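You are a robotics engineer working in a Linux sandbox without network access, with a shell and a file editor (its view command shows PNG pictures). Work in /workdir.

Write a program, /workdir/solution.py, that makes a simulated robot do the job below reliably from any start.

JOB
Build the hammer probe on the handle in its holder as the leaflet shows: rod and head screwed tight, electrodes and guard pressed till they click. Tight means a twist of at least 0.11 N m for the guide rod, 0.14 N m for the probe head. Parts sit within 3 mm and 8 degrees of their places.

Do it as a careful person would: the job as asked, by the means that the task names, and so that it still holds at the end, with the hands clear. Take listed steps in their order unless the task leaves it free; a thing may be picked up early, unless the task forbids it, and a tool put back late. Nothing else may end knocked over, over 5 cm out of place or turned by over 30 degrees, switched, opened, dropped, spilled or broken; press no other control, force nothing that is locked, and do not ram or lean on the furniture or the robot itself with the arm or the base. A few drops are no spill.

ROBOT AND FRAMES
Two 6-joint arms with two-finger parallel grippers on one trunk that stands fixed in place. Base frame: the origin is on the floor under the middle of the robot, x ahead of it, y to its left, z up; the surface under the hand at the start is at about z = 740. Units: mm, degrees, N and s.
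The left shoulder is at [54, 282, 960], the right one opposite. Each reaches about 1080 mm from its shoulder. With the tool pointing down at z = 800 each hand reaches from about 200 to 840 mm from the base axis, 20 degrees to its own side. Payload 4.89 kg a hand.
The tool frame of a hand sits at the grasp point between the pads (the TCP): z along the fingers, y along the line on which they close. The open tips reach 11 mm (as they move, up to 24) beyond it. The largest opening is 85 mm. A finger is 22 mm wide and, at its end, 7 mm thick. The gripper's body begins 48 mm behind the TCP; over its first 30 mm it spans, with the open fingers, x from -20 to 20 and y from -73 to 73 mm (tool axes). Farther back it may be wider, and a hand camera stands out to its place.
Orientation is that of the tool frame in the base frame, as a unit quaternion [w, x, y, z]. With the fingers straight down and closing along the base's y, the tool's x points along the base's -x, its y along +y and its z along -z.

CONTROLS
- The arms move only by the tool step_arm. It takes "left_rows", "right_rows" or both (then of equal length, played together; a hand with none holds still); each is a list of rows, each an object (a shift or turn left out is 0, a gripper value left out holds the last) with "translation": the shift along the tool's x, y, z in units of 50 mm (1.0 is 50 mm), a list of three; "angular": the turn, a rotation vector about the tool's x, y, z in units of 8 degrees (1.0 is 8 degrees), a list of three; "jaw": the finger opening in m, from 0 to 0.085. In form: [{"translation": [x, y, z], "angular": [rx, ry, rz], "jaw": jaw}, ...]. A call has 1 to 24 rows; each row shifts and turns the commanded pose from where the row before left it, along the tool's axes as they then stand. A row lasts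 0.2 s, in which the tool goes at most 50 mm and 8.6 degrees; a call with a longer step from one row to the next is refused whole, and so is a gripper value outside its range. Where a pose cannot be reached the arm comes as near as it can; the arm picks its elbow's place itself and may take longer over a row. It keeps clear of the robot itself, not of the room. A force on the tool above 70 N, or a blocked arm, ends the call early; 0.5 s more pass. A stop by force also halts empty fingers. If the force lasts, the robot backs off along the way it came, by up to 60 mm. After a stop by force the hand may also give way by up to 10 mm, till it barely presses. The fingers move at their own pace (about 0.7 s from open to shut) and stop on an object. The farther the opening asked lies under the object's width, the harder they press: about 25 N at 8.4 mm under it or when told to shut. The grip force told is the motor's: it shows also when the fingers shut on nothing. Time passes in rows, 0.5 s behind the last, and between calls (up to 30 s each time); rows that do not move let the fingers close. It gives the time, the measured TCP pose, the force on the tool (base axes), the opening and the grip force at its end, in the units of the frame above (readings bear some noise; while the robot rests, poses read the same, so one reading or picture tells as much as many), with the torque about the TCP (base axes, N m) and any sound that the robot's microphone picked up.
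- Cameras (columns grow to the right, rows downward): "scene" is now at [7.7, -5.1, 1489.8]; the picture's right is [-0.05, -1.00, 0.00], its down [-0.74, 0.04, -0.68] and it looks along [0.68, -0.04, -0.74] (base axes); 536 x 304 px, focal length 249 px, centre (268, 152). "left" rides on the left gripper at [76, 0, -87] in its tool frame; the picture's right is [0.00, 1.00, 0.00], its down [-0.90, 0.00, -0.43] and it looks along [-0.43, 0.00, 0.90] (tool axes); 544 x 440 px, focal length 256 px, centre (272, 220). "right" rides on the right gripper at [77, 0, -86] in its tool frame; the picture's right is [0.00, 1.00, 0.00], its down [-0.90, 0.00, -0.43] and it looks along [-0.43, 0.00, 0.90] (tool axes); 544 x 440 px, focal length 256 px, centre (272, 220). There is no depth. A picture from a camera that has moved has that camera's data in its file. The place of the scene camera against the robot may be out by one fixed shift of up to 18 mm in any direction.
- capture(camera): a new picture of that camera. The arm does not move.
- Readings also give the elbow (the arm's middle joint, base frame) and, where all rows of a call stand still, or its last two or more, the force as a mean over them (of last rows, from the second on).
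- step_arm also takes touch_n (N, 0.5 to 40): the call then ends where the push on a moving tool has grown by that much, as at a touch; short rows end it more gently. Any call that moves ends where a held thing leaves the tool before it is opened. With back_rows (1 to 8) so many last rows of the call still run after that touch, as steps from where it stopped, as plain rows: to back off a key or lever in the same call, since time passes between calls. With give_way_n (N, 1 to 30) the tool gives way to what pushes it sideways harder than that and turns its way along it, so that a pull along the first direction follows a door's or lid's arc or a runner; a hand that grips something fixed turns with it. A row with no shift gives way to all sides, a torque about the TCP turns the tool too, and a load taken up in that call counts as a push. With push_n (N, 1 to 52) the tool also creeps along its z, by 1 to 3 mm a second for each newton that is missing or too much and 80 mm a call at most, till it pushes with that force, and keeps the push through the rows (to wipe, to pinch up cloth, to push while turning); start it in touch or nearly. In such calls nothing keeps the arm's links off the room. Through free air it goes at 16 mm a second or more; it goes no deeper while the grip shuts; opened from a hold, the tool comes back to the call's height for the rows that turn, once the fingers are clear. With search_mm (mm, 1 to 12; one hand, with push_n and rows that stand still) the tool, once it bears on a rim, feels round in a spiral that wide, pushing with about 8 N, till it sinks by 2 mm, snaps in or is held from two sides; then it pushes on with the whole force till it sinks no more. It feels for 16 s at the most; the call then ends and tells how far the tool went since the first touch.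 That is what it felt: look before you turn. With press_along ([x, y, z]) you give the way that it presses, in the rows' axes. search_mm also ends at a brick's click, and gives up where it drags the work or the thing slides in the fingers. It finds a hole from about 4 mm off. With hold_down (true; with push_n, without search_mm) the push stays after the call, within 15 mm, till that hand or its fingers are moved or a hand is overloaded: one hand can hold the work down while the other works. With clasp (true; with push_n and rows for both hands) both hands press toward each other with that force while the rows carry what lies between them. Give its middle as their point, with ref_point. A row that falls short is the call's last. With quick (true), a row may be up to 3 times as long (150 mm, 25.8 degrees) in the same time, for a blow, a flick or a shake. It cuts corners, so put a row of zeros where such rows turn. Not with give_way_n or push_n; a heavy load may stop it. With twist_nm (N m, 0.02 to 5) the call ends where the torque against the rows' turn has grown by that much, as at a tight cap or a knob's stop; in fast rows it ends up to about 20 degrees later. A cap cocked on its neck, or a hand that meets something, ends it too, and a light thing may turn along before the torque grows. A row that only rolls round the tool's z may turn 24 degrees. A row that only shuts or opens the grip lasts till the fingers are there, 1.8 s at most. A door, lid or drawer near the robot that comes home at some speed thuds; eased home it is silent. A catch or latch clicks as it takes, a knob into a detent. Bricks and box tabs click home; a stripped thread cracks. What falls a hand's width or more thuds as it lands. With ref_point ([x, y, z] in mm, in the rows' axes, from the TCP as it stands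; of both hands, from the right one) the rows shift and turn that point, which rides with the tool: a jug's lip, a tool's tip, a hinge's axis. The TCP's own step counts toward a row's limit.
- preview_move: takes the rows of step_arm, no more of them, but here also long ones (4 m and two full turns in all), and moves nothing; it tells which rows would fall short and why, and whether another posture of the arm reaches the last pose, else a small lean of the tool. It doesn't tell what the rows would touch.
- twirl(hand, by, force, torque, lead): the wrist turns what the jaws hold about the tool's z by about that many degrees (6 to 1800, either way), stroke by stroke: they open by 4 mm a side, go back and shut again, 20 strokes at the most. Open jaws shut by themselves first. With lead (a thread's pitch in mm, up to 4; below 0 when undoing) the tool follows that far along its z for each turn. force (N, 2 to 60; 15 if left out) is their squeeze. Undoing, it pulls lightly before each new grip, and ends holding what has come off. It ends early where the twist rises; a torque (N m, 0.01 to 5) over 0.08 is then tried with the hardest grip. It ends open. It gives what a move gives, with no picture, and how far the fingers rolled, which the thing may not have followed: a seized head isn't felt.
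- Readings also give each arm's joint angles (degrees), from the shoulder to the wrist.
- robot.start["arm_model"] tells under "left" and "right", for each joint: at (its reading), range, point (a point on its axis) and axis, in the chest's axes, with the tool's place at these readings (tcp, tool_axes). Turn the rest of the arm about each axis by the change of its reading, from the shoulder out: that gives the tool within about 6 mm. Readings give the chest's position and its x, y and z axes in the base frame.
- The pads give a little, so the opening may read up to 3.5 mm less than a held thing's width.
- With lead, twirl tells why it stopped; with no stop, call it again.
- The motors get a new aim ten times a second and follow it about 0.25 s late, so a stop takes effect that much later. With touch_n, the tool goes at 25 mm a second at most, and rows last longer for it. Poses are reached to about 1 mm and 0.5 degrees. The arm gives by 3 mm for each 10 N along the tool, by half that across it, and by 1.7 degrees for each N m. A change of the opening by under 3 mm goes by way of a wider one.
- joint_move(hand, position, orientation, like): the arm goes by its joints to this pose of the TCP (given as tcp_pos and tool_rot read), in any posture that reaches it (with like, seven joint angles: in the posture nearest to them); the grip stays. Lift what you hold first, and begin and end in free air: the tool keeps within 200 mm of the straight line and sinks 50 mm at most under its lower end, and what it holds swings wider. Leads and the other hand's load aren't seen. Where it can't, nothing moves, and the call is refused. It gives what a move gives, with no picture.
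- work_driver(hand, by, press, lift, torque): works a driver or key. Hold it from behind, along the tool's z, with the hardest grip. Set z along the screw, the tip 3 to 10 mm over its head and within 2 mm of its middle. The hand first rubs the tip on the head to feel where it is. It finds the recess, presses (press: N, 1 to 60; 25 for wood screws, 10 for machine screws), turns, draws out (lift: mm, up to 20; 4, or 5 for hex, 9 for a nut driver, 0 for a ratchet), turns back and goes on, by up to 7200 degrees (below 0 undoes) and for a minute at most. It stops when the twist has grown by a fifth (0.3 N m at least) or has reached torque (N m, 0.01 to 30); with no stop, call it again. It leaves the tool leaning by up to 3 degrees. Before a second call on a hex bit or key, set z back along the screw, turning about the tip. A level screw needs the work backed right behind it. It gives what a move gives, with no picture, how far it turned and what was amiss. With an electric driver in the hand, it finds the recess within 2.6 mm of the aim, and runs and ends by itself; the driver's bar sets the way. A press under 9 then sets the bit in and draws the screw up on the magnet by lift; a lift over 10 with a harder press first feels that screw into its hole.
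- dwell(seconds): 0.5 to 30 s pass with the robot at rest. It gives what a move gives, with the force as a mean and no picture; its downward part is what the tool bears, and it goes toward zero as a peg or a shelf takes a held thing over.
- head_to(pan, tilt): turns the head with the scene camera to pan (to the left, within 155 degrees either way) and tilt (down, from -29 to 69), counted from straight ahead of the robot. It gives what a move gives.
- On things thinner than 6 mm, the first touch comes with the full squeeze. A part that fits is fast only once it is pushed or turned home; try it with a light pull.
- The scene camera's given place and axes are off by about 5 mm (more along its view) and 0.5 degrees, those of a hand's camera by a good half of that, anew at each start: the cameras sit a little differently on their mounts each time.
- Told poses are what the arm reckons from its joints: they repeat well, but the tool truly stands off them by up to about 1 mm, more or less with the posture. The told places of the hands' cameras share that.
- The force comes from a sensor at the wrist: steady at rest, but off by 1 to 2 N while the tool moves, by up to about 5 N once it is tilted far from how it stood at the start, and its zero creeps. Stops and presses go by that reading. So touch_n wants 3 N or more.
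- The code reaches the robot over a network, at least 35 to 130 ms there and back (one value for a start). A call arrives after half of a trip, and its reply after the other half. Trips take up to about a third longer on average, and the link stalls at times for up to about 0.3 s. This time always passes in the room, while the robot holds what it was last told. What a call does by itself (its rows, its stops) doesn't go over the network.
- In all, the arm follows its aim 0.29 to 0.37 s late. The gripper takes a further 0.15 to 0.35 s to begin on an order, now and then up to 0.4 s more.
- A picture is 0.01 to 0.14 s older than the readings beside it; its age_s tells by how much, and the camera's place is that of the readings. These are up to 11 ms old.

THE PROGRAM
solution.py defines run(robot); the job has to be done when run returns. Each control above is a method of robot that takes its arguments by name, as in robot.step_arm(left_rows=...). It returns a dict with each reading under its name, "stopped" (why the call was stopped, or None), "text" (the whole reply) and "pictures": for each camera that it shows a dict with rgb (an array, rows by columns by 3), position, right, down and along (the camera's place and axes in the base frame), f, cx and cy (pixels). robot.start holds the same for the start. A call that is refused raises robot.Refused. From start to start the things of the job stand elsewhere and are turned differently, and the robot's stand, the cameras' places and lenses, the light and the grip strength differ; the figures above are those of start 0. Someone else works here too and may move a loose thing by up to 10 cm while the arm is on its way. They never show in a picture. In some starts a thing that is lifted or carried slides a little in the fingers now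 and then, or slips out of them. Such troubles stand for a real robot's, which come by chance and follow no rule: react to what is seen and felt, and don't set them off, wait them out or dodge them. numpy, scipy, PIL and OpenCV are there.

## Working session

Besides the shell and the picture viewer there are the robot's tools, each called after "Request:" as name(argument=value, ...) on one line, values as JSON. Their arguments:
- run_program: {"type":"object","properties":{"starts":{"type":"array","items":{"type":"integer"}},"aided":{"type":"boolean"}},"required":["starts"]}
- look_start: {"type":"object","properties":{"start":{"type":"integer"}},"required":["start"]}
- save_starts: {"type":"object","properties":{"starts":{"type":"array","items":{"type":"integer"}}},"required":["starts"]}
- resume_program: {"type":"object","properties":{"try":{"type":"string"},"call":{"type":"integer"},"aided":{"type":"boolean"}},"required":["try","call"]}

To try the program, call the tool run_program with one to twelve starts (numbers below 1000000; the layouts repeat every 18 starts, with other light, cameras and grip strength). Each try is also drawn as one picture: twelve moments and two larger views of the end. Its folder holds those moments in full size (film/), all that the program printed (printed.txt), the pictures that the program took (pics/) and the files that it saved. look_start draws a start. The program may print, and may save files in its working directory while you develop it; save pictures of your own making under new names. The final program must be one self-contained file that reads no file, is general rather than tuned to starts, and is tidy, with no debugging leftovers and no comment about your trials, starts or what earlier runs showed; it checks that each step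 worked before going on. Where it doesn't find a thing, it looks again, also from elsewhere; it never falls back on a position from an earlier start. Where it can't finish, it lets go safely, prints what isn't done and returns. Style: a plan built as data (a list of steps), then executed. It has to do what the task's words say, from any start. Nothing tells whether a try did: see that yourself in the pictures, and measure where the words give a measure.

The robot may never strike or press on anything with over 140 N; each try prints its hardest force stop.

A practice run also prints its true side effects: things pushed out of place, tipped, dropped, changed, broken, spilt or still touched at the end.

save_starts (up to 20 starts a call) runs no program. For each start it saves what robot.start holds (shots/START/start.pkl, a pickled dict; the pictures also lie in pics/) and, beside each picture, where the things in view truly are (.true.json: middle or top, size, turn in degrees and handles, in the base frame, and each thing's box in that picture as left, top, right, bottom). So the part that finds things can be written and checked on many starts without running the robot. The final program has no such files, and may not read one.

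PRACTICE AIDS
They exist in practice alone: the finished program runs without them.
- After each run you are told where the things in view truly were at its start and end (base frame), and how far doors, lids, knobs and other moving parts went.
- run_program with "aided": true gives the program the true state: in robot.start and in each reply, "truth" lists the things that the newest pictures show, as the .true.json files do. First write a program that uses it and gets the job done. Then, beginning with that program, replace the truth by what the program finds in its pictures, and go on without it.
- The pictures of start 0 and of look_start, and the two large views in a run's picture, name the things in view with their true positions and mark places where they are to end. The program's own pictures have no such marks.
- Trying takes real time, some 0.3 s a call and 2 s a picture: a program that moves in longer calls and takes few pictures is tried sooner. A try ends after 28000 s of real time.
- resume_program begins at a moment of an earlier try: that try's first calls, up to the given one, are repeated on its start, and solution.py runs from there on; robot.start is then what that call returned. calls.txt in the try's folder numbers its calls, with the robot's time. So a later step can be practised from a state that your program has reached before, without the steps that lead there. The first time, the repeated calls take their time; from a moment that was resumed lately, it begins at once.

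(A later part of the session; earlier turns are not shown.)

```bash
cd /workdir && wc -l src/*.py && cat src/00_base.py src/10_kit.py src/80_plan.py
```

```text
   97 src/00_base.py
  108 src/10_kit.py
  226 src/20_vision.py
  231 src/30_arm.py
  112 src/40_cell.py
  187 src/50_find.py
  233 src/60_grip.py
  310 src/70_mount.py
  103 src/80_plan.py
 1607 total
"""Build the hammer probe on the handle in its holder, as the leaflet shows.

The hand cameras find the parts by fitting edge models to their pictures, every move is checked
against a model of the work place, and every joint is checked by touch, sound and sight.
Units are mm, degrees, N and N m. Poses are 4 x 4 matrices, in the base frame unless said otherwise.
"""
import copy
import itertools
import re
from collections.abc import Callable
from dataclasses import dataclass
from functools import cache, partial

import cv2
import numpy as np
from numpy.linalg import inv, norm
from scipy import ndimage
from scipy.spatial.distance import cdist
from scipy.spatial.transform import Rotation


class Failed(Exception):
    """Something did not work; another try may mend it."""


# ---------------------------------------------------------------------------------------- geometry

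X, Y, Z = np.eye(3)


def unit(vectors):
    return vectors / np.maximum(norm(vectors, axis=-1, keepdims=True), 1e-9)


def angle(a, b):
    return np.degrees(np.arccos(np.clip(np.sum(unit(a) * unit(b), axis=-1), -1, 1)))


def shift(vector):
    pose = np.eye(4)
    pose[:3, 3] = vector
    return pose


def turn(rotvec):
    pose = np.eye(4)
    pose[:3, :3] = cv2.Rodrigues(np.radians(np.asarray(rotvec, float)))[0]
    return pose


def rotvec_of(poses):
    return Rotation.from_matrix(poses[..., :3, :3]).as_rotvec(degrees=True)


def apply(pose, points):
    return points @ pose[:3, :3].T + pose[:3, 3]


def about(point, rotvec):
    """The motion that turns about an axis through the point."""
    return shift(point) @ turn(rotvec) @ shift(-point)


def blend(start, end, count):
    """count + 1 poses along the straight way from start to end."""
    rotvec, way = rotvec_of(inv(start) @ end), end[:3, 3] - start[:3, 3]
    return np.array([shift(way * s) @ start @ turn(rotvec * s) for s in np.linspace(0, 1, count + 1)])


DOWN = turn(180 * Y)
SPINS = np.array([turn(spin * Z) for spin in range(0, 360, 15)])


def pointing(yaw, lean):
    """A tool that points down, leant towards the heading yaw, with its camera on the low side."""
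    return turn(yaw * Z) @ turn(-lean * Y) @ DOWN


class Solids:
    """Boxes and cylinders, each given as (pose of its middle, half sizes, is it round)."""

    def __init__(self, items):
        into = np.array([inv(pose) for pose, _, _ in items], np.float32)
        self.axes, self.offsets = into[:, :3, :3].transpose(1, 2, 0), into[:, :3, 3].T
        self.half = np.array([half for _, half, _ in items], np.float32).T
        self.round = np.array([is_round for _, _, is_round in items])

    def distance(self, points):
        """The signed distance from each point to the nearest solid."""
        points = points.astype(np.float32)
        x, y, z = (np.abs(points @ self.axes[k] + self.offsets[k]) for k in range(3))
        x, y = np.where(self.round, np.sqrt(x * x + y * y), x), np.where(self.round, 0, y)
        x, y, z = x - self.half[0], y - self.half[1], z - self.half[2]
        outside = np.sqrt(np.maximum(x, 0) ** 2 + np.maximum(y, 0) ** 2 + np.maximum(z, 0) ** 2)
        return (outside + np.minimum(np.maximum(np.maximum(x, y), z), 0)).min(axis=-1)


# ----------------------------------------------------------------------------------------- the kit

@dataclass(frozen=True)
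class Shape:
    """A turned part. Its frame has z along its axis, from its foot to its top as it is mounted."""
    name: str
    height: float
    tubes: tuple          # (x offset, z from, z to, radius, bore radius)
    rings: tuple = ()     # further circles that show: (x offset, z, radius)
    colour: str = 'steel'
    grips: tuple = ()     # (height on the axis, depth of that point behind the finger tips, width)
    squeeze: float = 10   # how far under the width the fingers are told to go
    reversible: bool = False
    stands: bool = True

    @property
    def radius(self):
        return max(tube[3] for tube in self.tubes)

    @property
    def bulk(self):
        """The tube that shows most."""
        return max(self.tubes, key=lambda tube: (tube[2] - tube[1]) * tube[3])

    @property
    def lying(self):
        """Its tilt as it lies on its side, and the height of its middle."""
        return (90, self.radius) if self.stands else (94, 8)

    @property
    def spins(self):
        """The turns about its axis that make it look different."""
        return [turn(spin * Z) for spin in ((0, 45, 90, 135) if any(tube[0] for tube in self.tubes) else (0,))]


HOLDER = Shape('holder', 34, ((0, 0.5, 7.6, 44, 0), (0, 8, 33.7, 29.8, 18)), colour='brown')
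HANDLE = Shape('handle', 78, ((0, 0, 62, 15.9, 0), (0, 62, 78, 15.6, 0)), ((0, 78, 5.5), (0, 76.5, 4.2)),
               grips=((53, 7.6, 32),))
ROD = Shape('guide rod', 134, ((0, 0, 10, 4, 0), (0, 10, 23, 11, 0), (0, 23, 122, 5, 0), (0, 122, 134, 4, 0)),
            grips=((100, 16, 10), (69, 6, 10), (48, 5, 10)), stands=False)
BUFFER = Shape('buffer', 12, ((0, 1.5, 10.5, 13, 5.5), (0, 0, 12, 11.5, 7.3)), colour='red',
               grips=((6, 3.5, 26), (8, 3, 26)), squeeze=4, reversible=True)
WEIGHT = Shape('slide weight', 62, ((0, 2, 60, 18, 5.5),), ((0, 0, 16), (0, 0, 7.5), (0, 62, 16), (0, 62, 7.5)),
               grips=((45, 10, 36), (31, 10, 36)), reversible=True)
HEAD = Shape('probe head', 29, ((0, 0, 16, 23, 0), (0, 16, 18.4, 21, 0), (12.5, 18.4, 29, 6.5, 4), (-12.5, 18.4, 29, 6.5, 4)),
             colour='yellow', grips=((7, 4, 46), (11, 4, 46)))
ELECTRODE = Shape('electrode', 45, ((0, 0, 9, 2.5, 0), (0, 9, 21.7, 5.8, 0), (0, 21.7, 42, 1.5, 0)), colour='black',
                  grips=((17.5, 4.5, 12), (22, 4.5, 12), (22, 2.3, 12)))
GUARD = Shape('guard', 56, ((0, 0, 52, 25, 21.5), (0, 52, 56, 22, 0)), colour='orange', grips=((38, 10, 50),))

TABLE_TOP, BOARD_THICKNESS = 740, 9
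# In the board's frame, whose origin lies on the board's top under the handle. Boxes are (middle, half sizes).
IN_CRADLES = shift((-121, 230, 22)) @ turn(90 * X)
BOARD = ((-30, 0, -4.5), (170, 317, 4.5))
TABLE = ((0, 0, -109), (900, 900, 100))
FITTINGS = (((-63, -220, 6), (40, 15, 6)), ((-121, 181, 13), (20, 5, 13)), ((-121, 123, 13), (20, 5, 13)))
# What is kept clear of behind the board, and beyond each of its ends.
BEHIND = (((415, 0, 0), (200, 350, 60)), ((435, 0, 0), (200, 350, 140)), ((455, 0, 0), (200, 350, 270)))
BEYOND = (((0, 200, 0), (300, 200, 30)), ((0, 235, 0), (300, 200, 85)))
# What is kept clear of until the handle has been found, and until the loose parts have been.
UNKNOWN = (((100, 0, 0), (600, 900, 130)), ((450, 0, 0), (220, 900, 270)))
BLANKET = ((0, 0, 0), (300, 400, 62))


@dataclass(eq=False)
class Body:
    shape: Shape
    pose: np.ndarray

    @property
    def axis(self):
        return self.pose[:3, 2]

    @property
    def middle(self):
        return self.at(self.shape.height / 2)

    @property
    def lowest(self):
        sine = norm(self.axis[:2])
        return min(apply(self.pose, x * X + z * Z)[2] - radius * sine
                   for x, low, high, radius, _ in self.shape.tubes for z in (low, high))

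    def at(self, height):
        return self.pose[:3, 3] + height * self.axis

    def solids(self, grow=0):
        return [(self.pose @ shift((x, 0, (low + high) / 2)), np.add((radius, radius, (high - low) / 2), grow), True)
                for x, low, high, radius, _ in self.shape.tubes]

    def balls(self):
        """Balls (x, y, z, radius) that stand for the body while it is carried."""
        return np.array([(*apply(self.pose, np.array([x, 0, z])), radius)
                         for x, low, high, radius, _ in self.shape.tubes
                         for z in np.linspace(low, high, 3 + int((high - low) / max(radius, 4)))[1:-1]])


def joined(*pieces):
    """One shape out of several, each given as (shape, x offset, height of its foot)."""
    tubes = [(x + dx, low + dz, high + dz, *radii) for shape, dx, dz in pieces for x, low, high, *radii in shape.tubes]
    rings = [(x + dx, z + dz, radius) for shape, dx, dz in pieces for x, z, radius in shape.rings]
    return Shape('probe', max(tube[2] for tube in tubes), tuple(tubes), tuple(rings))


def boxes(frame, items):
    return [(frame @ shift(middle), half, False) for middle, half in items]


# ---------------------------------------------------------------------------------------- the plan

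ATTEMPTS = 8  # at each step
PLAN = (
    Step('screw the guide rod into the handle', ROD, screw, 78, 77, 68, twist=0.2, collar=(25, 7.4, 22)),
    Step('slide the first buffer onto the rod', BUFFER, slide, 202, 91, 91),
    Step('slide the weight onto the rod', WEIGHT, slide, 202, 103, 103),
    Step('slide the second buffer onto the rod', BUFFER, slide, 202, 165, 165),
    Step('screw the probe head onto the rod', HEAD, screw, 202, 196, 190, twist=0.22),
    Step('press the first electrode into the head', ELECTRODE, press, 219, 210, 210, side=12.5),
    Step('press the second electrode into the head', ELECTRODE, press, 219, 210, 210, side=-12.5),
    Step('press the guard onto the head', GUARD, press, 255, 206, 206),
)


def examine(cell, step):
    """Look at the probe. Gives the step's part as it sits there, or None if it is not there, and the views."""
    cell.pending = step.room(cell)
    target = step.place(cell, step.seat + step.shape.height / 2)[:3, 3]
    views = cell.observe(cell.nearest(target), target, ((200, (35, 60)), (200, (45, 75))), without=[cell.probe, cell.pending])
    sight_probe(cell, [view.behind(Body(step.shape, step.place(cell)).balls()) for view in views])
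    guesses = [Body(step.shape, step.place(cell, height) @ spin)
               for height in np.arange(step.seat, step.entry + 1, 4) for spin in step.shape.spins]
    part, merit = best_fit(guesses, views, 2, lambda body: step.height_of(cell, body) > step.seat - 4
                           and norm(apply(inv(step.place(cell)), body.middle)[:2]) < 8)
    cell.pending = part if merit > SEEN else None
    return cell.pending, views


def is_done(cell, step, part):
    return (part is not None and (cell.fast or step.fasten is slide)
            and norm(part.at(0) - step.place(cell)[:3, 3]) < 2.7 and angle(part.axis, cell.probe.axis) < 6)


def carry_out(cell, step, shapes):
    """Do one step, or what a setback has left of it, and see that it is done."""
    part, views = examine(cell, step) if cell.pending else (None, [])
    if not is_done(cell, step, part):
        cell.fast = False
        if not cell.carrier() and all(body.shape is not step.shape for body in cell.loose or ()):
            survey(cell, shapes[bool(part):])
        if part:
            take_up(cell, step, part, views)
        else:
            bring_on(cell, fetch(cell, step), step)
        part, _ = examine(cell, step)
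        if not is_done(cell, step, part):
            raise Failed(f'the {step.shape.name} is not fast in its place')
    spin = rotvec_of(inv(cell.probe.pose) @ part.pose) * Z * (step.shape is HEAD)
    cell.probe = Body(joined((cell.probe.shape, 0, 0), (step.shape, step.side, step.seat)), cell.probe.pose @ turn(spin))
    cell.pending, cell.fast = None, False


def stand_back(cell):
    """Free the hands from whatever they are at, and take them out of the way. The handle is let go last."""
    for arm in sorted(cell.arms, key=lambda each: (bool(each.grasp) and each.grasp.shape is HANDLE, bool(each.load))):
        if arm.load and not arm.line(shift(8 * Z) @ arm.pose, 2, touch_n=12):
            near = norm((arm.held.middle - cell.probe.at(0))[:2]) < 40
            clear = cell.probe.at(cell.probe.shape.height + HOVER if near else LIFT)[2]
            arm.line(shift(max(clear - arm.held.lowest, 0) * Z) @ arm.pose, 8)
            continue
        if arm.grasp:
            let_go(arm, -BACK * arm.pose[:3, 2])
        arm.park()


def recover(cell, step):
    """After a setback a part that is not in a hand may be anywhere, on the probe too."""
    stand_back(cell)
    if not cell.carrier():
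        cell.loose, cell.pending = None, step.room(cell) if cell.calibrated else None


def finish(cell):
    """Put down what is still held, and leave the hands clear."""
    stand_back(cell)
    arm = cell.carrier()
    if arm:
        set_down(cell, arm)
        arm.park()


def run(robot):
    cell = Cell(robot)
    steps = list(PLAN)
    while steps and cell.setbacks < ATTEMPTS:
        try:
            if cell.setbacks:
                recover(cell, steps[0])
            carry_out(cell, steps[0], [step.shape for step in steps])
            print('Done:', steps.pop(0).text)
            cell.setbacks = 0
        except (Failed, robot.Refused) as trouble:
            print(f'Setback ({steps[0].text}): {trouble}')
            cell.setbacks += 1
    for _ in range(3):
        try:
            finish(cell)
            break
        except (Failed, robot.Refused) as trouble:
            print(f'Setback (clear the hands): {trouble}')
    for step in steps:
        print('Not done:', step.text)
```

```bash
cd /workdir && cat src/70_mount.py
```

```text
# ------------------------------------------------------------------------------ mounting the parts

HOVER = 30       # how far over the probe's top a part is brought
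PITCH = 1.5      # of both threads
ROLL_END = 160   # how far the wrist rolls either way
RETRIES = ((0, 0), (0, 0), (1.5, 0), (-1.5, 0), (0, 1.5), (0, -1.5))  # where a part is tried, off its aim


@dataclass(frozen=True)
class Step:
    """One step of the leaflet. Heights are those of the part's foot over the handle's foot."""
    text: str
    shape: Shape
    fasten: Callable
    entry: float        # where it would meet a rim, if it were off its place
    start: float        # where it comes to rest before it is fastened
    seat: float         # where it ends
    side: float = 0     # how far it sits beside the probe's axis
    twist: float = 0    # the torque to screw it to
    collar: tuple = ()  # a thicker grip for that torque

    def place(self, cell, height=None):
        return cell.probe.pose @ shift((self.side, 0, self.seat if height is None else height))

    def height_of(self, cell, body):
        return apply(inv(cell.probe.pose), body.at(0))[2]

    def room(self, cell):
        """The room that the part may take up on the probe, before it is in its place."""
        top = self.entry + self.shape.height
        return Body(Shape('room', top, ((self.side, self.seat, top, self.shape.radius, 0),)), cell.probe.pose)


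def descent(cell, step, load, spin, low):
    """Tool poses along the way on which the load is lowered onto the probe, down to that height."""
    heights = np.linspace(low, cell.probe.shape.height + HOVER, 5)
    return np.array([step.place(cell, height) @ spin @ inv(load.pose) for height in heights])


def mounting(cell, step, grasp, load, spins=SPINS):
    """The spin about its axis at which the load can be brought onto the probe, and the height at which
    the hand has to let go of it. None, if it cannot be mounted as it is held."""
    arm, solids, others = grasp.arm, cell.solids([cell.pending], grow=0), cell.other(grasp.arm).parked_balls()
    if angle(load.axis, -Z) > (9 if step.twist else 115):
        return None
    postures, reached = arm.solve(step.place(cell) @ spins @ inv(load.pose))
    costs = np.abs(postures[:, 5] - ROLL_END) if step.twist else arm.effort(postures)
    lows = np.arange(step.seat, step.entry - 15, 6) if step.fasten is slide else [step.seat]
    for low, spin in itertools.product(lows, spins[reached][np.argsort(costs[reached])]):
        tools = descent(cell, step, load, spin, low - 2 * (step.fasten is slide))
        if all(arm.fits(tools, gap, solids, 1.2, others) for gap in (grasp.width, grasp.opening)):
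            return spin, low
    return None


def mounts(cell, step, grasp):
    return mounting(cell, step, grasp, grasp.load) is not None


def fetch(cell, step):
    """Get the part into a hand that can mount it. If it cannot be picked up that way, it is set down
    upright in between, passed from hand to hand, or else laid where it can be got at better."""
    direct = partial(mounts, cell, step)

    def stands(grasp):
        return step.shape.stands and abs(grasp.lean) < 70 and setting(cell, grasp, grasp.load, [0]) is not None

    def passes(grasp):
        return abs(grasp.lean) >= 90 and meeting(cell, grasp, grasp.load, direct) is not None

    for _ in range(4):
        arm = cell.carrier()
        if arm is None:
            parts = sorted((part for part in cell.loose if part.shape is step.shape),
                           key=lambda part: norm(part.middle - cell.probe.at(0)))
            if not parts:
                raise Failed(f'the {step.shape.name} is nowhere to be seen')
            arm = pick(cell, parts[cell.setbacks // 2 % len(parts)], (direct, stands, passes, lambda grasp: True))
        if mounting(cell, step, arm.grasp, arm.load):
            return arm
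        if not stands(arm.grasp) and (plan := meeting(cell, arm.grasp, arm.load, direct)):
            hand_over(cell, arm, *plan)
        else:
            set_down(cell, arm)
    raise Failed(f'the {step.shape.name} cannot be held the right way')


def sight_probe(cell, views):
    """Correct the pose of the probe, which can rock and turn in its holder."""
    views = [view.behind(cell.holder.balls()) for view in views]
    probe, score = refine(cell.probe, views, (2, 2, 0.7, 1, 1, 3), (7, 5, 3, 2, 2), frame=cell.probe.pose)
    if score < 0.15:
        raise Failed('the probe is not to be seen in its holder')
    cell.probe = probe


def watch(cell, arm, target, way):
    """Bring the other hand's camera to look at the target from the side that the arm's own camera judges
    least well, clear of the arm on its way."""
    other, own = cell.other(arm), (apply(arm.pose, CAMERA) - target) * (X + Y)
    unlike = [target + sign * unit(own) + 0.4 * Z for sign in (1, -1)]
    swept = arm.balls(arm.solve(way)[0], arm.gap).reshape(-1, 4)
    for distance, apart in ((190, 60), (230, 60), (200, 35), (270, 20), (330, 20)):
        pose = cell.viewpoint(other, target, distance, (55, 85), unlike, apart, [cell.probe], swept)
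        if pose is not None:
            return other.travel(pose)


def hold_handle(cell, arm, step):
    """Let the other hand hold the handle, out of the way of the arm as it turns the part."""
    holder, solids, without = cell.other(arm), cell.solids(), cell.solids([cell.probe])
    postures = arm.solve(step.place(cell) @ SPINS[::2] @ inv(arm.load.pose))[0]
    others = arm.balls(postures, arm.grasp.opening).reshape(-1, 4)
    choices = []
    for lean, play in itertools.product((50, 42, 58, 35, -50), (11, 5)):
        grasp = Grasp(holder, HANDLE, *HANDLE.grips[0], lean, play=play)
        tools = cell.probe.pose @ SPINS @ grasp.hold
        costs = angle(tools[:, :3, 2] * (X + Y), (0.15, -holder.side, 0)) + abs(lean - 50) + 4 * (11 - play)
        choices += [(cost + cell.random.uniform(0, 10 * cell.setbacks), grasp, tool) for cost, tool in zip(costs, tools)]
    for _, grasp, tool in sorted(choices, key=lambda choice: choice[0]):
        if grasp.fits(tool, solids, without, others):
            grasp.approach(tool)
            grasp.advance(tool)
            return grasp.shut()
    raise Failed('there is no room to hold the handle')


def bring_on(cell, arm, step):
    """Put the held part onto the probe, aiming by both hands' cameras, and fasten it."""
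    spin, low = mounting(cell, step, arm.grasp, arm.load)
    other, hover = cell.other(arm), cell.probe.shape.height + HOVER

    def tool(height, miss=(0, 0)):
        return step.place(cell, height) @ shift((*miss, 0)) @ spin @ inv(arm.load.pose)

    other.park()
    arm.travel(tool(hover))
    if step.twist:
        hold_handle(cell, arm, step)
    for miss in RETRIES:
        if not step.twist:
            watch(cell, arm, step.place(cell, step.entry)[:3, 3], descent(cell, step, arm.load, spin, step.entry + 6))
        for height in (hover, step.entry + 14):
            arm.line(tool(height), 8, rest=1)
            views = [cell.look(each) for each in cell.arms]
            arm.sight_load([view.behind(cell.probe.balls()) for view in views])
            sight_probe(cell, [view.behind(arm.held.balls()) for view in views])
            _, low = mounting(cell, step, arm.grasp, arm.load, spin[None]) or (None, None)
            if low is None:
                raise Failed(f'the {step.shape.name} has shifted in the hand')
        if not step.twist:
            other.park()
        arm.line(tool(step.entry + 6, miss), 3, rest=2)
        arm.tare()
        goal = max(low, step.start) - 1.5
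        if not arm.line(tool(max(goal, step.entry - 20), miss), 2, touch_n=4) and goal < step.entry - 20:
            arm.line(tool(goal, miss), 4, touch_n=5)
        if step.height_of(cell, arm.held) < min(step.entry - 3.5, goal + 12) or step.entry - step.start < 3:
            if step.fasten(cell, arm, step):
                return
        arm.line(shift((hover - step.height_of(cell, arm.held)) * cell.probe.axis) @ arm.pose, 6)
    raise Failed(f'the {step.shape.name} does not go on')


def take_up(cell, step, part, views):
    """Take hold of a part that was left on the probe unfinished, and fasten it."""
    grasp, tool = choose_pick(cell, part, [partial(mounts, cell, step)])
    arm = grasp.arm
    cell.other(arm).park()
    take(cell, grasp, tool, part, views)
    cell.pending = None
    if step.twist:
        hold_handle(cell, arm, step)
    if step.fasten is slide or step.height_of(cell, part) > step.start + 4 or not step.fasten(cell, arm, step):
        raise Failed(f'the {step.shape.name} has to be put on anew')


def holds(cell, arm):
    """Pull lightly at the part, and tell whether it is fast."""
    for _ in range(5):
        arm.line(shift(1.5 * cell.probe.axis) @ arm.pose, 1, rest=4)
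        if (arm.idle - arm.reading('ft_force')) @ cell.probe.axis > 3.3:
            return True
    return False


def slide(cell, arm, step):
    """Let a part that is threaded on the rod slide home."""
    let_go(arm, (cell.probe.shape.height + HOVER - step.height_of(cell, arm.held)) * cell.probe.axis)
    return True


def press(cell, arm, step):
    """Press a part home till it clicks. Tells whether it is fast."""
    for _ in range(3):
        if not cell.fast:
            arm.line(shift(-5 * cell.probe.axis) @ arm.pose, 1, touch_n=4)
    if not cell.fast and not holds(cell, arm):
        return False
    cell.fast = True
    let_go(arm, (step.shape.height + 10) * cell.probe.axis)
    return True


def swing(cell, arm, body, degrees, **options):
    """Turn the hand about the axis of the body between its pads, the way that tightens."""
    middle = apply(arm.pose, body.at(arm.grasp.height))
    turns = np.linspace(0, -degrees, 2 + int(abs(degrees) / 8))
    return arm.follow(np.array([about(middle, each * cell.probe.axis) @ arm.pose for each in turns]), **options)


def roll(arm, end, step=24, lead=0, **options):
    """Roll the wrist to that angle by so many degrees a row, following a thread of that lead."""
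    degrees = arm.posture[5] - end
    count = int(abs(degrees) / step) + 1
    row = {'angular': [0, 0, degrees / count / 8], 'translation': [0, 0, lead * degrees / count / 360 / 50]}
    return arm.play([row] * count, **options)


def screw(cell, arm, step):
    """Start the thread and run the part down it, then tighten it. Tells whether the thread took."""
    if step.collar or step.height_of(cell, arm.held) > step.seat + 2:
        stroke = arm.posture[5] + ROLL_END
        swing(cell, arm, arm.load, stroke, push_n=4, twist_nm=0.12)
        part = arm.held
        if not holds(cell, arm):
            swing(cell, arm, arm.load, arm.posture[5] + ROLL_END - stroke)
            return False
        arm.load = None
        run_down(cell, arm, step, part)
    arm.load = None
    tighten(cell, arm, step)
    cell.fast = True
    let_go(cell.other(arm), -BACK * cell.other(arm).pose[:3, 2])
    return True


def run_down(cell, arm, step, part):
    """Centre the hand on the part, and turn it stroke by stroke until it meets its seat."""
    grasp = arm.grasp
    arm.set_gap(grasp.opening)
    upright = turn(np.degrees(np.cross(cell.probe.axis, arm.pose[:3, 2]))) @ arm.pose
    arm.line(shift(part.at(grasp.height) - apply(upright, grasp.load.at(grasp.height))) @ upright, 3)
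    turns = (step.height_of(cell, part) - step.seat) / PITCH + 2.5
    for _ in range(int(turns * 180 / ROLL_END)):
        arm.set_gap(grasp.opening)
        roll(arm, ROLL_END)
        grasp.shut()
        if roll(arm, -ROLL_END, 13.5, PITCH, twist_nm=0.1):
            return


def twists(cell, arm):
    """The torques about the probe's axis with which the arm turns the part and the other holds against it."""
    def felt(hand):
        lever = hand.pose[:3, 3] - apply(hand.pose, hand.grasp.load.at(hand.grasp.height))
        return (hand.reading('ft_torque') + np.cross(lever / 1000, hand.reading('ft_force'))) @ cell.probe.axis

    arm.play([{}] * 3)
    return np.array([felt(arm), -felt(cell.other(arm))])


def tighten(cell, arm, step):
    """Turn the part in small steps, by its collar if it has one, until both hands feel the step's torque.
    The zero of the turning hand's sensor drifts as it swings, so its reading alone is not believed."""
    grasp, span = arm.grasp, 100
    if step.collar:
        let_go(arm, (step.shape.height - grasp.height + 40) * cell.probe.axis)
        cell.pending = Body(step.shape, step.place(cell))
        grasp, tool, span = choose_tightening(cell, arm, step)
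        grasp.approach(tool)
        grasp.advance(tool)
    turned = 0
    for _ in range(6):
        arm.set_gap(grasp.opening)
        if step.collar:
            swing(cell, arm, grasp.load, -turned)
        else:
            roll(arm, max(arm.posture[5], span - ROLL_END))
        zero, turned, torque = twists(cell, arm), 0, 0
        grasp.shut()
        while turned < span and torque < step.twist:
            more = 1.5 if torque > 0.1 or not turned else 3 if torque > 0.05 else 8
            swing(cell, arm, grasp.load, more)
            turning, holding = twists(cell, arm) - zero
            turned, torque = turned + more, min((turning + holding) / 2, holding + 0.04)
        if torque >= step.twist:
            return let_go(arm, -BACK * arm.pose[:3, 2])
    raise Failed(f'the {step.shape.name} does not get tight')


def choose_tightening(cell, arm, step):
    """A grasp on the collar from the side, with the tool's pose and how far it can swing from there."""
    solids, without, others = cell.solids(grow=0), cell.solids([cell.pending], grow=0), cell.other(arm).present_balls()
    best = 0, None, None
    for lean in (50, 42, 58, 35):
        grasp = Grasp(arm, step.shape, *step.collar, lean)
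        tools = cell.pending.pose @ SPINS @ grasp.hold
        free = [grasp.fits(tool, solids, without, others) for tool in tools]
        for k, tool in enumerate(tools):
            span = 15 * (len(list(itertools.takewhile(bool, (free[k - n] for n in range(7))))) - 1)
            if span > best[0]:
                best = span, grasp, tool
        if best[0] >= 60:
            break
    if best[0] < 15:
        raise Failed(f'there is no room to tighten the {step.shape.name}')
    return best[1], best[2], best[0] - 6
```

```bash
cd /workdir && cat src/60_grip.py
```

```text
# --------------------------------------------------------------------------------- handling things

BACK, LIFT = 75, 80  # how far before a grasp the hand lines up, and how high it lifts
SHOVE = 70  # how far a part is pushed to make room for the hand
LEANS = (0, *(sign * lean for lean in (12, 24, 36, 48, 60, 75, 90, 105, 135) for sign in (1, -1)), 180)


@dataclass(eq=False)
class Grasp:
    """A way for an arm to hold a shape, but for its spin about the shape's axis."""
    arm: Arm
    shape: Shape
    height: float   # of the point on the shape's axis that lies between the pads
    depth: float    # of that point behind the finger tips
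    width: float
    lean: float = 0    # of the tool against the axis; at 0 it comes from the top
    offset: float = 0  # of the point from the pads' middle
    play: float = 9    # between the shape and each open finger

    @property
    def opening(self):
        return self.width + 2 * self.play

    @property
    def hold(self):
        """The tool's pose in the shape's frame."""
        return shift(self.height * Z) @ pointing(0, self.lean) @ shift((-self.offset, 0, self.depth - tip(self.width)))

    @property
    def load(self):
        return Body(self.shape, inv(self.hold))

    def fits(self, tool, solids, without, others):
        """Whether the open hand can come to this pose among the solids, and shut there among those without the shape."""
        way = np.array([tool @ shift(-back * Z) for back in (0, 8, 20, 40)])
        return (self.arm.fits(way[:1], self.width, without, 1.2, others) and self.arm.fits(way, self.opening, solids, 1.2, others)
                and self.arm.fits(tool @ shift(-BACK * Z), self.opening, solids, TRAVEL_MARGIN, others))

    def approach(self, tool):
        self.arm.set_gap(self.opening)
        self.arm.travel(tool @ shift(-BACK * Z))

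    def advance(self, tool):
        self.arm.grasp = self
        self.arm.line(tool @ shift(-40 * Z))
        if self.arm.line(tool, 5, touch_n=7, rest=1):
            raise Failed(f'the {self.arm.name} hand met something on its way to the {self.shape.name}')
        self.arm.tare()

    def shut(self, squeeze=None):
        self.arm.set_gap(self.width - (squeeze or self.shape.squeeze))
        if not -3 < self.arm.gap - self.width < 2.5:
            raise Failed(f'the {self.arm.name} hand did not get hold of the {self.shape.name}')


def grasps(arm, shape, leans=LEANS):
    """All ways to hold the shape, each with a penalty for being less firm than the best."""
    for rank, grip in enumerate(shape.grips):
        for lean, play in itertools.product(leans, (9, 4)):
            for offset in np.sign(lean) * np.array((0, 6, 8) if lean % 90 else (0,)):
                penalty = 10 * rank + 0.4 * abs(lean) + 10 * bool(lean % 90) + 2 * abs(offset) + 4 * (9 - play)
                yield Grasp(arm, shape, *grip, lean, offset, play), penalty


def choose_pick(cell, part, uses):
    """The best grasp and tool pose to pick the part up with, for the first of the uses that any is good for."""
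    solids, without = cell.solids(), cell.solids([part])
    choices = []
    for arm in cell.arms:
        for grasp, penalty in grasps(arm, part.shape):
            tools = part.pose @ SPINS @ grasp.hold
            postures, reached = arm.solve(tools)
            tilts = angle(tools[:, :3, 2], -Z)
            costs = penalty + 0.6 * tilts + 0.3 * arm.effort(postures) + 12 * (arm is not cell.nearest(part.middle))
            costs += cell.random.uniform(0, 8 * cell.setbacks, len(costs))
            choices += [(costs[k], grasp, tools[k]) for k in np.flatnonzero(reached & (tilts < 80))]
    choices.sort(key=lambda choice: choice[0])
    others = {arm: cell.other(arm).parked_balls() for arm in cell.arms}

    @cache
    def fits(index):
        _, grasp, tool = choices[index]
        lifted = np.array([shift(up * Z) @ tool for up in (15, 35, LIFT)])
        return (grasp.fits(tool, solids, without, others[grasp.arm]) and grasp.arm.fits(lifted, grasp.width, without, 1.2)
                and grasp.arm.fits(lifted[-1], grasp.width, without, TRAVEL_MARGIN, others[grasp.arm], grasp.load))

    for use in map(cache, uses):
        for index, (_, grasp, tool) in enumerate(choices):
            if fits(index) and use(grasp):
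                return grasp, tool
    raise Failed(f'neither hand can get at the {part.shape.name}')


def take(cell, grasp, tool, part, views):
    """Shut the hand on the part, watching that it is still there."""
    arm, hold = grasp.arm, inv(part.pose) @ tool
    for move in (grasp.approach, grasp.advance):
        move(part.pose @ hold)
        views = [*views, cell.look(arm)]
        confirm(part, views)
    miss = (inv(arm.pose) @ part.pose @ hold)[:3, 3]
    grasp.shut()
    arm.load = Body(part.shape, shift(miss * (X + Z)) @ inv(hold))


def shoves(cell, part):
    """The level ways, best first, along which the part can slide to a place with more room."""
    solids, balls, found = cell.solids([part], grow=0), part.balls(), []
    things = Solids(cell.things([part]))
    for way in SHOVE * SPINS[:, :3, 0]:
        room = [(solids.distance(balls[:, :3] + share * way + Z) - balls[:, 3]).min() for share in np.linspace(0, 1, 12)]
        end = part.middle + way
        if min(room) > min(room[0], 1) - 1 and (np.abs(apply(inv(cell.board), end) - BOARD[0]) < np.subtract(BOARD[1], 20))[:2].all():
            gain = min(norm((end - cell.probe.at(0))[:2]), 150) + min((things.distance(balls[:, :3] + way) - balls[:, 3]).min(), 50)
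            found.append((gain + cell.random.uniform(0, 8 * cell.setbacks), way))
    return [way for _, way in sorted(found, key=lambda pair: -pair[0])]


def shove(cell, part):
    """Push a part that cannot be grasped to a place with more room, with the tips of the shut fingers."""
    solids, without, own = cell.solids(), cell.solids([part]), Solids(part.solids(4))
    tips = gripper_balls(0)[gripper_balls(0)[:, 2] > 0]
    for way, arm in itertools.product(shoves(cell, part), sorted(cell.arms, key=lambda each: each is not cell.nearest(part.middle))):
        others = cell.other(arm).parked_balls()
        for stance in STANCES[np.argsort(-np.abs(STANCES[:, 2, 2]), kind='stable')]:
            low = (apply(stance, tips[:, :3])[:, 2] - tips[:, 3]).min()
            tool = shift((part.middle - tip(0) * stance[:3, 2]) * (X + Y) + (cell.floor(part.middle) + 2 - low) * Z) @ stance
            while (own.distance(apply(tool, tips[:, :3])) < tips[:, 3]).any():
                tool = shift(-3 * unit(way)) @ tool
            end = shift(way + 7 * unit(way)) @ tool
            if (arm.fits(blend(tool, end, 6), 0, without, 1.2, others) and arm.fits(blend(end, shift(LIFT * Z) @ end, 3), 0, without, 1.2)
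                    and arm.fits(blend(tool @ shift(-BACK * Z), tool, 6), 0, solids, 1.2)
                    and arm.fits(np.array([tool @ shift(-BACK * Z), shift(LIFT * Z) @ end]), 0, solids, TRAVEL_MARGIN)):
                cell.other(arm).park()
                arm.set_gap(0)
                arm.travel(tool @ shift(-BACK * Z))
                if not arm.line(tool, 5, touch_n=7):
                    arm.line(end, 4, touch_n=10)
                arm.line(shift(-3 * unit(way)) @ arm.pose)
                return arm.line(shift(LIFT * Z) @ arm.pose)


def pick(cell, part, uses):
    views = inspect(cell, part)
    try:
        grasp, tool = choose_pick(cell, part, uses)
    except Failed:
        shove(cell, part)
        raise
    arm = grasp.arm
    cell.other(arm).park()
    take(cell, grasp, tool, part, views)
    cell.loose.remove(part)
    arm.line(shift(15 * Z) @ arm.pose, 5)
    arm.line(shift((LIFT - 15) * Z) @ arm.pose)
    return arm


def let_go(arm, way):
    """Open the hand and draw it away."""
    opening, arm.grasp, arm.load = arm.grasp.opening, None, None
    arm.set_gap(opening)
    arm.line(shift(way) @ arm.pose, 12)


def setting(cell, grasp, load, tilts):
    """A tool pose in which the load rests on a free spot of the board, at the first of the tilts that has one."""
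    arm, solids, others = grasp.arm, cell.solids(), cell.other(grasp.arm).parked_balls()
    spots = apply(cell.board, np.array([(x, y, 0) for x in range(-150, 1, 25) for y in range(-250, 251, 25)]))
    room = Solids(cell.things()).distance(spots + 10 * Z)
    costs = norm(spots - cell.board[:3, 3] + 130 * X, axis=1) / 6 - np.minimum(room, 80)
    lean = np.degrees(np.arctan2(-load.axis[0], -load.axis[2]))
    for tilt, spot in itertools.product(tilts, spots[np.argsort(costs)[:12]]):
        stance = pointing(0, lean - np.copysign(tilt, lean))
        rest = Body(load.shape, stance @ load.pose)
        tools = shift(spot) @ SPINS @ shift(-rest.middle * (X + Y) - rest.lowest * Z) @ stance
        efforts = cell.random.random(len(tools)) if tilt else arm.effort(arm.solve(tools)[0])
        for tool in tools[np.argsort(efforts)] if stance[2, 2] < -0.2 else ():
            if (grasp.fits(tool, solids, solids, others) and arm.fits(shift(5 * Z) @ tool, grasp.width, solids, -2, load=load)
                    and arm.fits(shift(LIFT * Z) @ tool, grasp.width, solids, TRAVEL_MARGIN, others, load)):
                return tool
    return None


def set_down(cell, arm):
    """Put the load on a free spot of the board: upright if that can be done, or else any way."""
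    shape = arm.load.shape
    tool = setting(cell, arm.grasp, arm.load, (0, shape.lying[0], 180, 55)[not shape.stands:])
    if tool is None:
        raise Failed(f'there is no place for the {shape.name}')
    cell.other(arm).park()
    arm.travel(shift(LIFT * Z) @ tool)
    arm.line(shift(14 * Z) @ tool)
    arm.line(shift(-2 * Z) @ tool, 2, touch_n=4)
    cell.loose.append(arm.held)
    let_go(arm, -BACK * tool[:3, 2])


def meeting(cell, giving, load, wanted):
    """Tool poses for the giver and the taker, and the taker's grasp, to pass the load from hand to hand."""
    giver, taker = giving.arm, cell.other(giving.arm)
    taking, solids = Grasp(taker, load.shape, *load.shape.grips[0]), cell.solids()
    if max(taking.width, taking.height - giving.height) < 25 or not wanted(taking):
        return None
    places = [cell.board[:3, 3] * (1, 0, 1) + place for place in ((-80, 0, 170), (-130, 0, 210), (-190, 0, 260))]
    for place, tilt, heading in itertools.product(places, (45, 65, 30), (90, 125, 55)):
        frame = shift(place) @ turn(heading * taker.side * Z) @ turn(tilt * Y) @ shift(-load.shape.height / 2 * Z)
        gives, takes = frame @ SPINS[::2] @ inv(load.pose), frame @ SPINS[::2] @ taking.hold
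        for give in sorted(gives, key=lambda tool: tool[2, 2]):
            away = np.array([give @ shift(-back * Z) for back in (0, 15, 40, BACK)])
            if giver.fits(away, giving.opening, solids, TRAVEL_MARGIN) and giver.fits(give, giving.width, solids, TRAVEL_MARGIN, load=load):
                postures = giver.solve(away)[0]
                others = np.vstack([*giver.balls(postures, giving.opening), *giver.balls(postures[:1], giving.width)])
                for k in np.argsort(taker.effort(taker.solve(takes)[0])):
                    if taking.fits(takes[k], solids, solids, others):
                        return give, inv(give) @ takes[k], taking
    return None


def hand_over(cell, giver, give, relative, taking):
    """Pass the load to the other hand, which takes it from the top."""
    taker, hold = taking.arm, inv(giver.load.pose) @ relative
    taker.park()
    giver.travel(give)
    taking.approach(giver.held.pose @ hold)
    views = [cell.look(giver), cell.look(taker)]
    giver.sight_load(views)
    take(cell, taking, giver.held.pose @ hold, giver.held, views)
    let_go(giver, -BACK * give[:3, 2])
    giver.park()
    return taker
```

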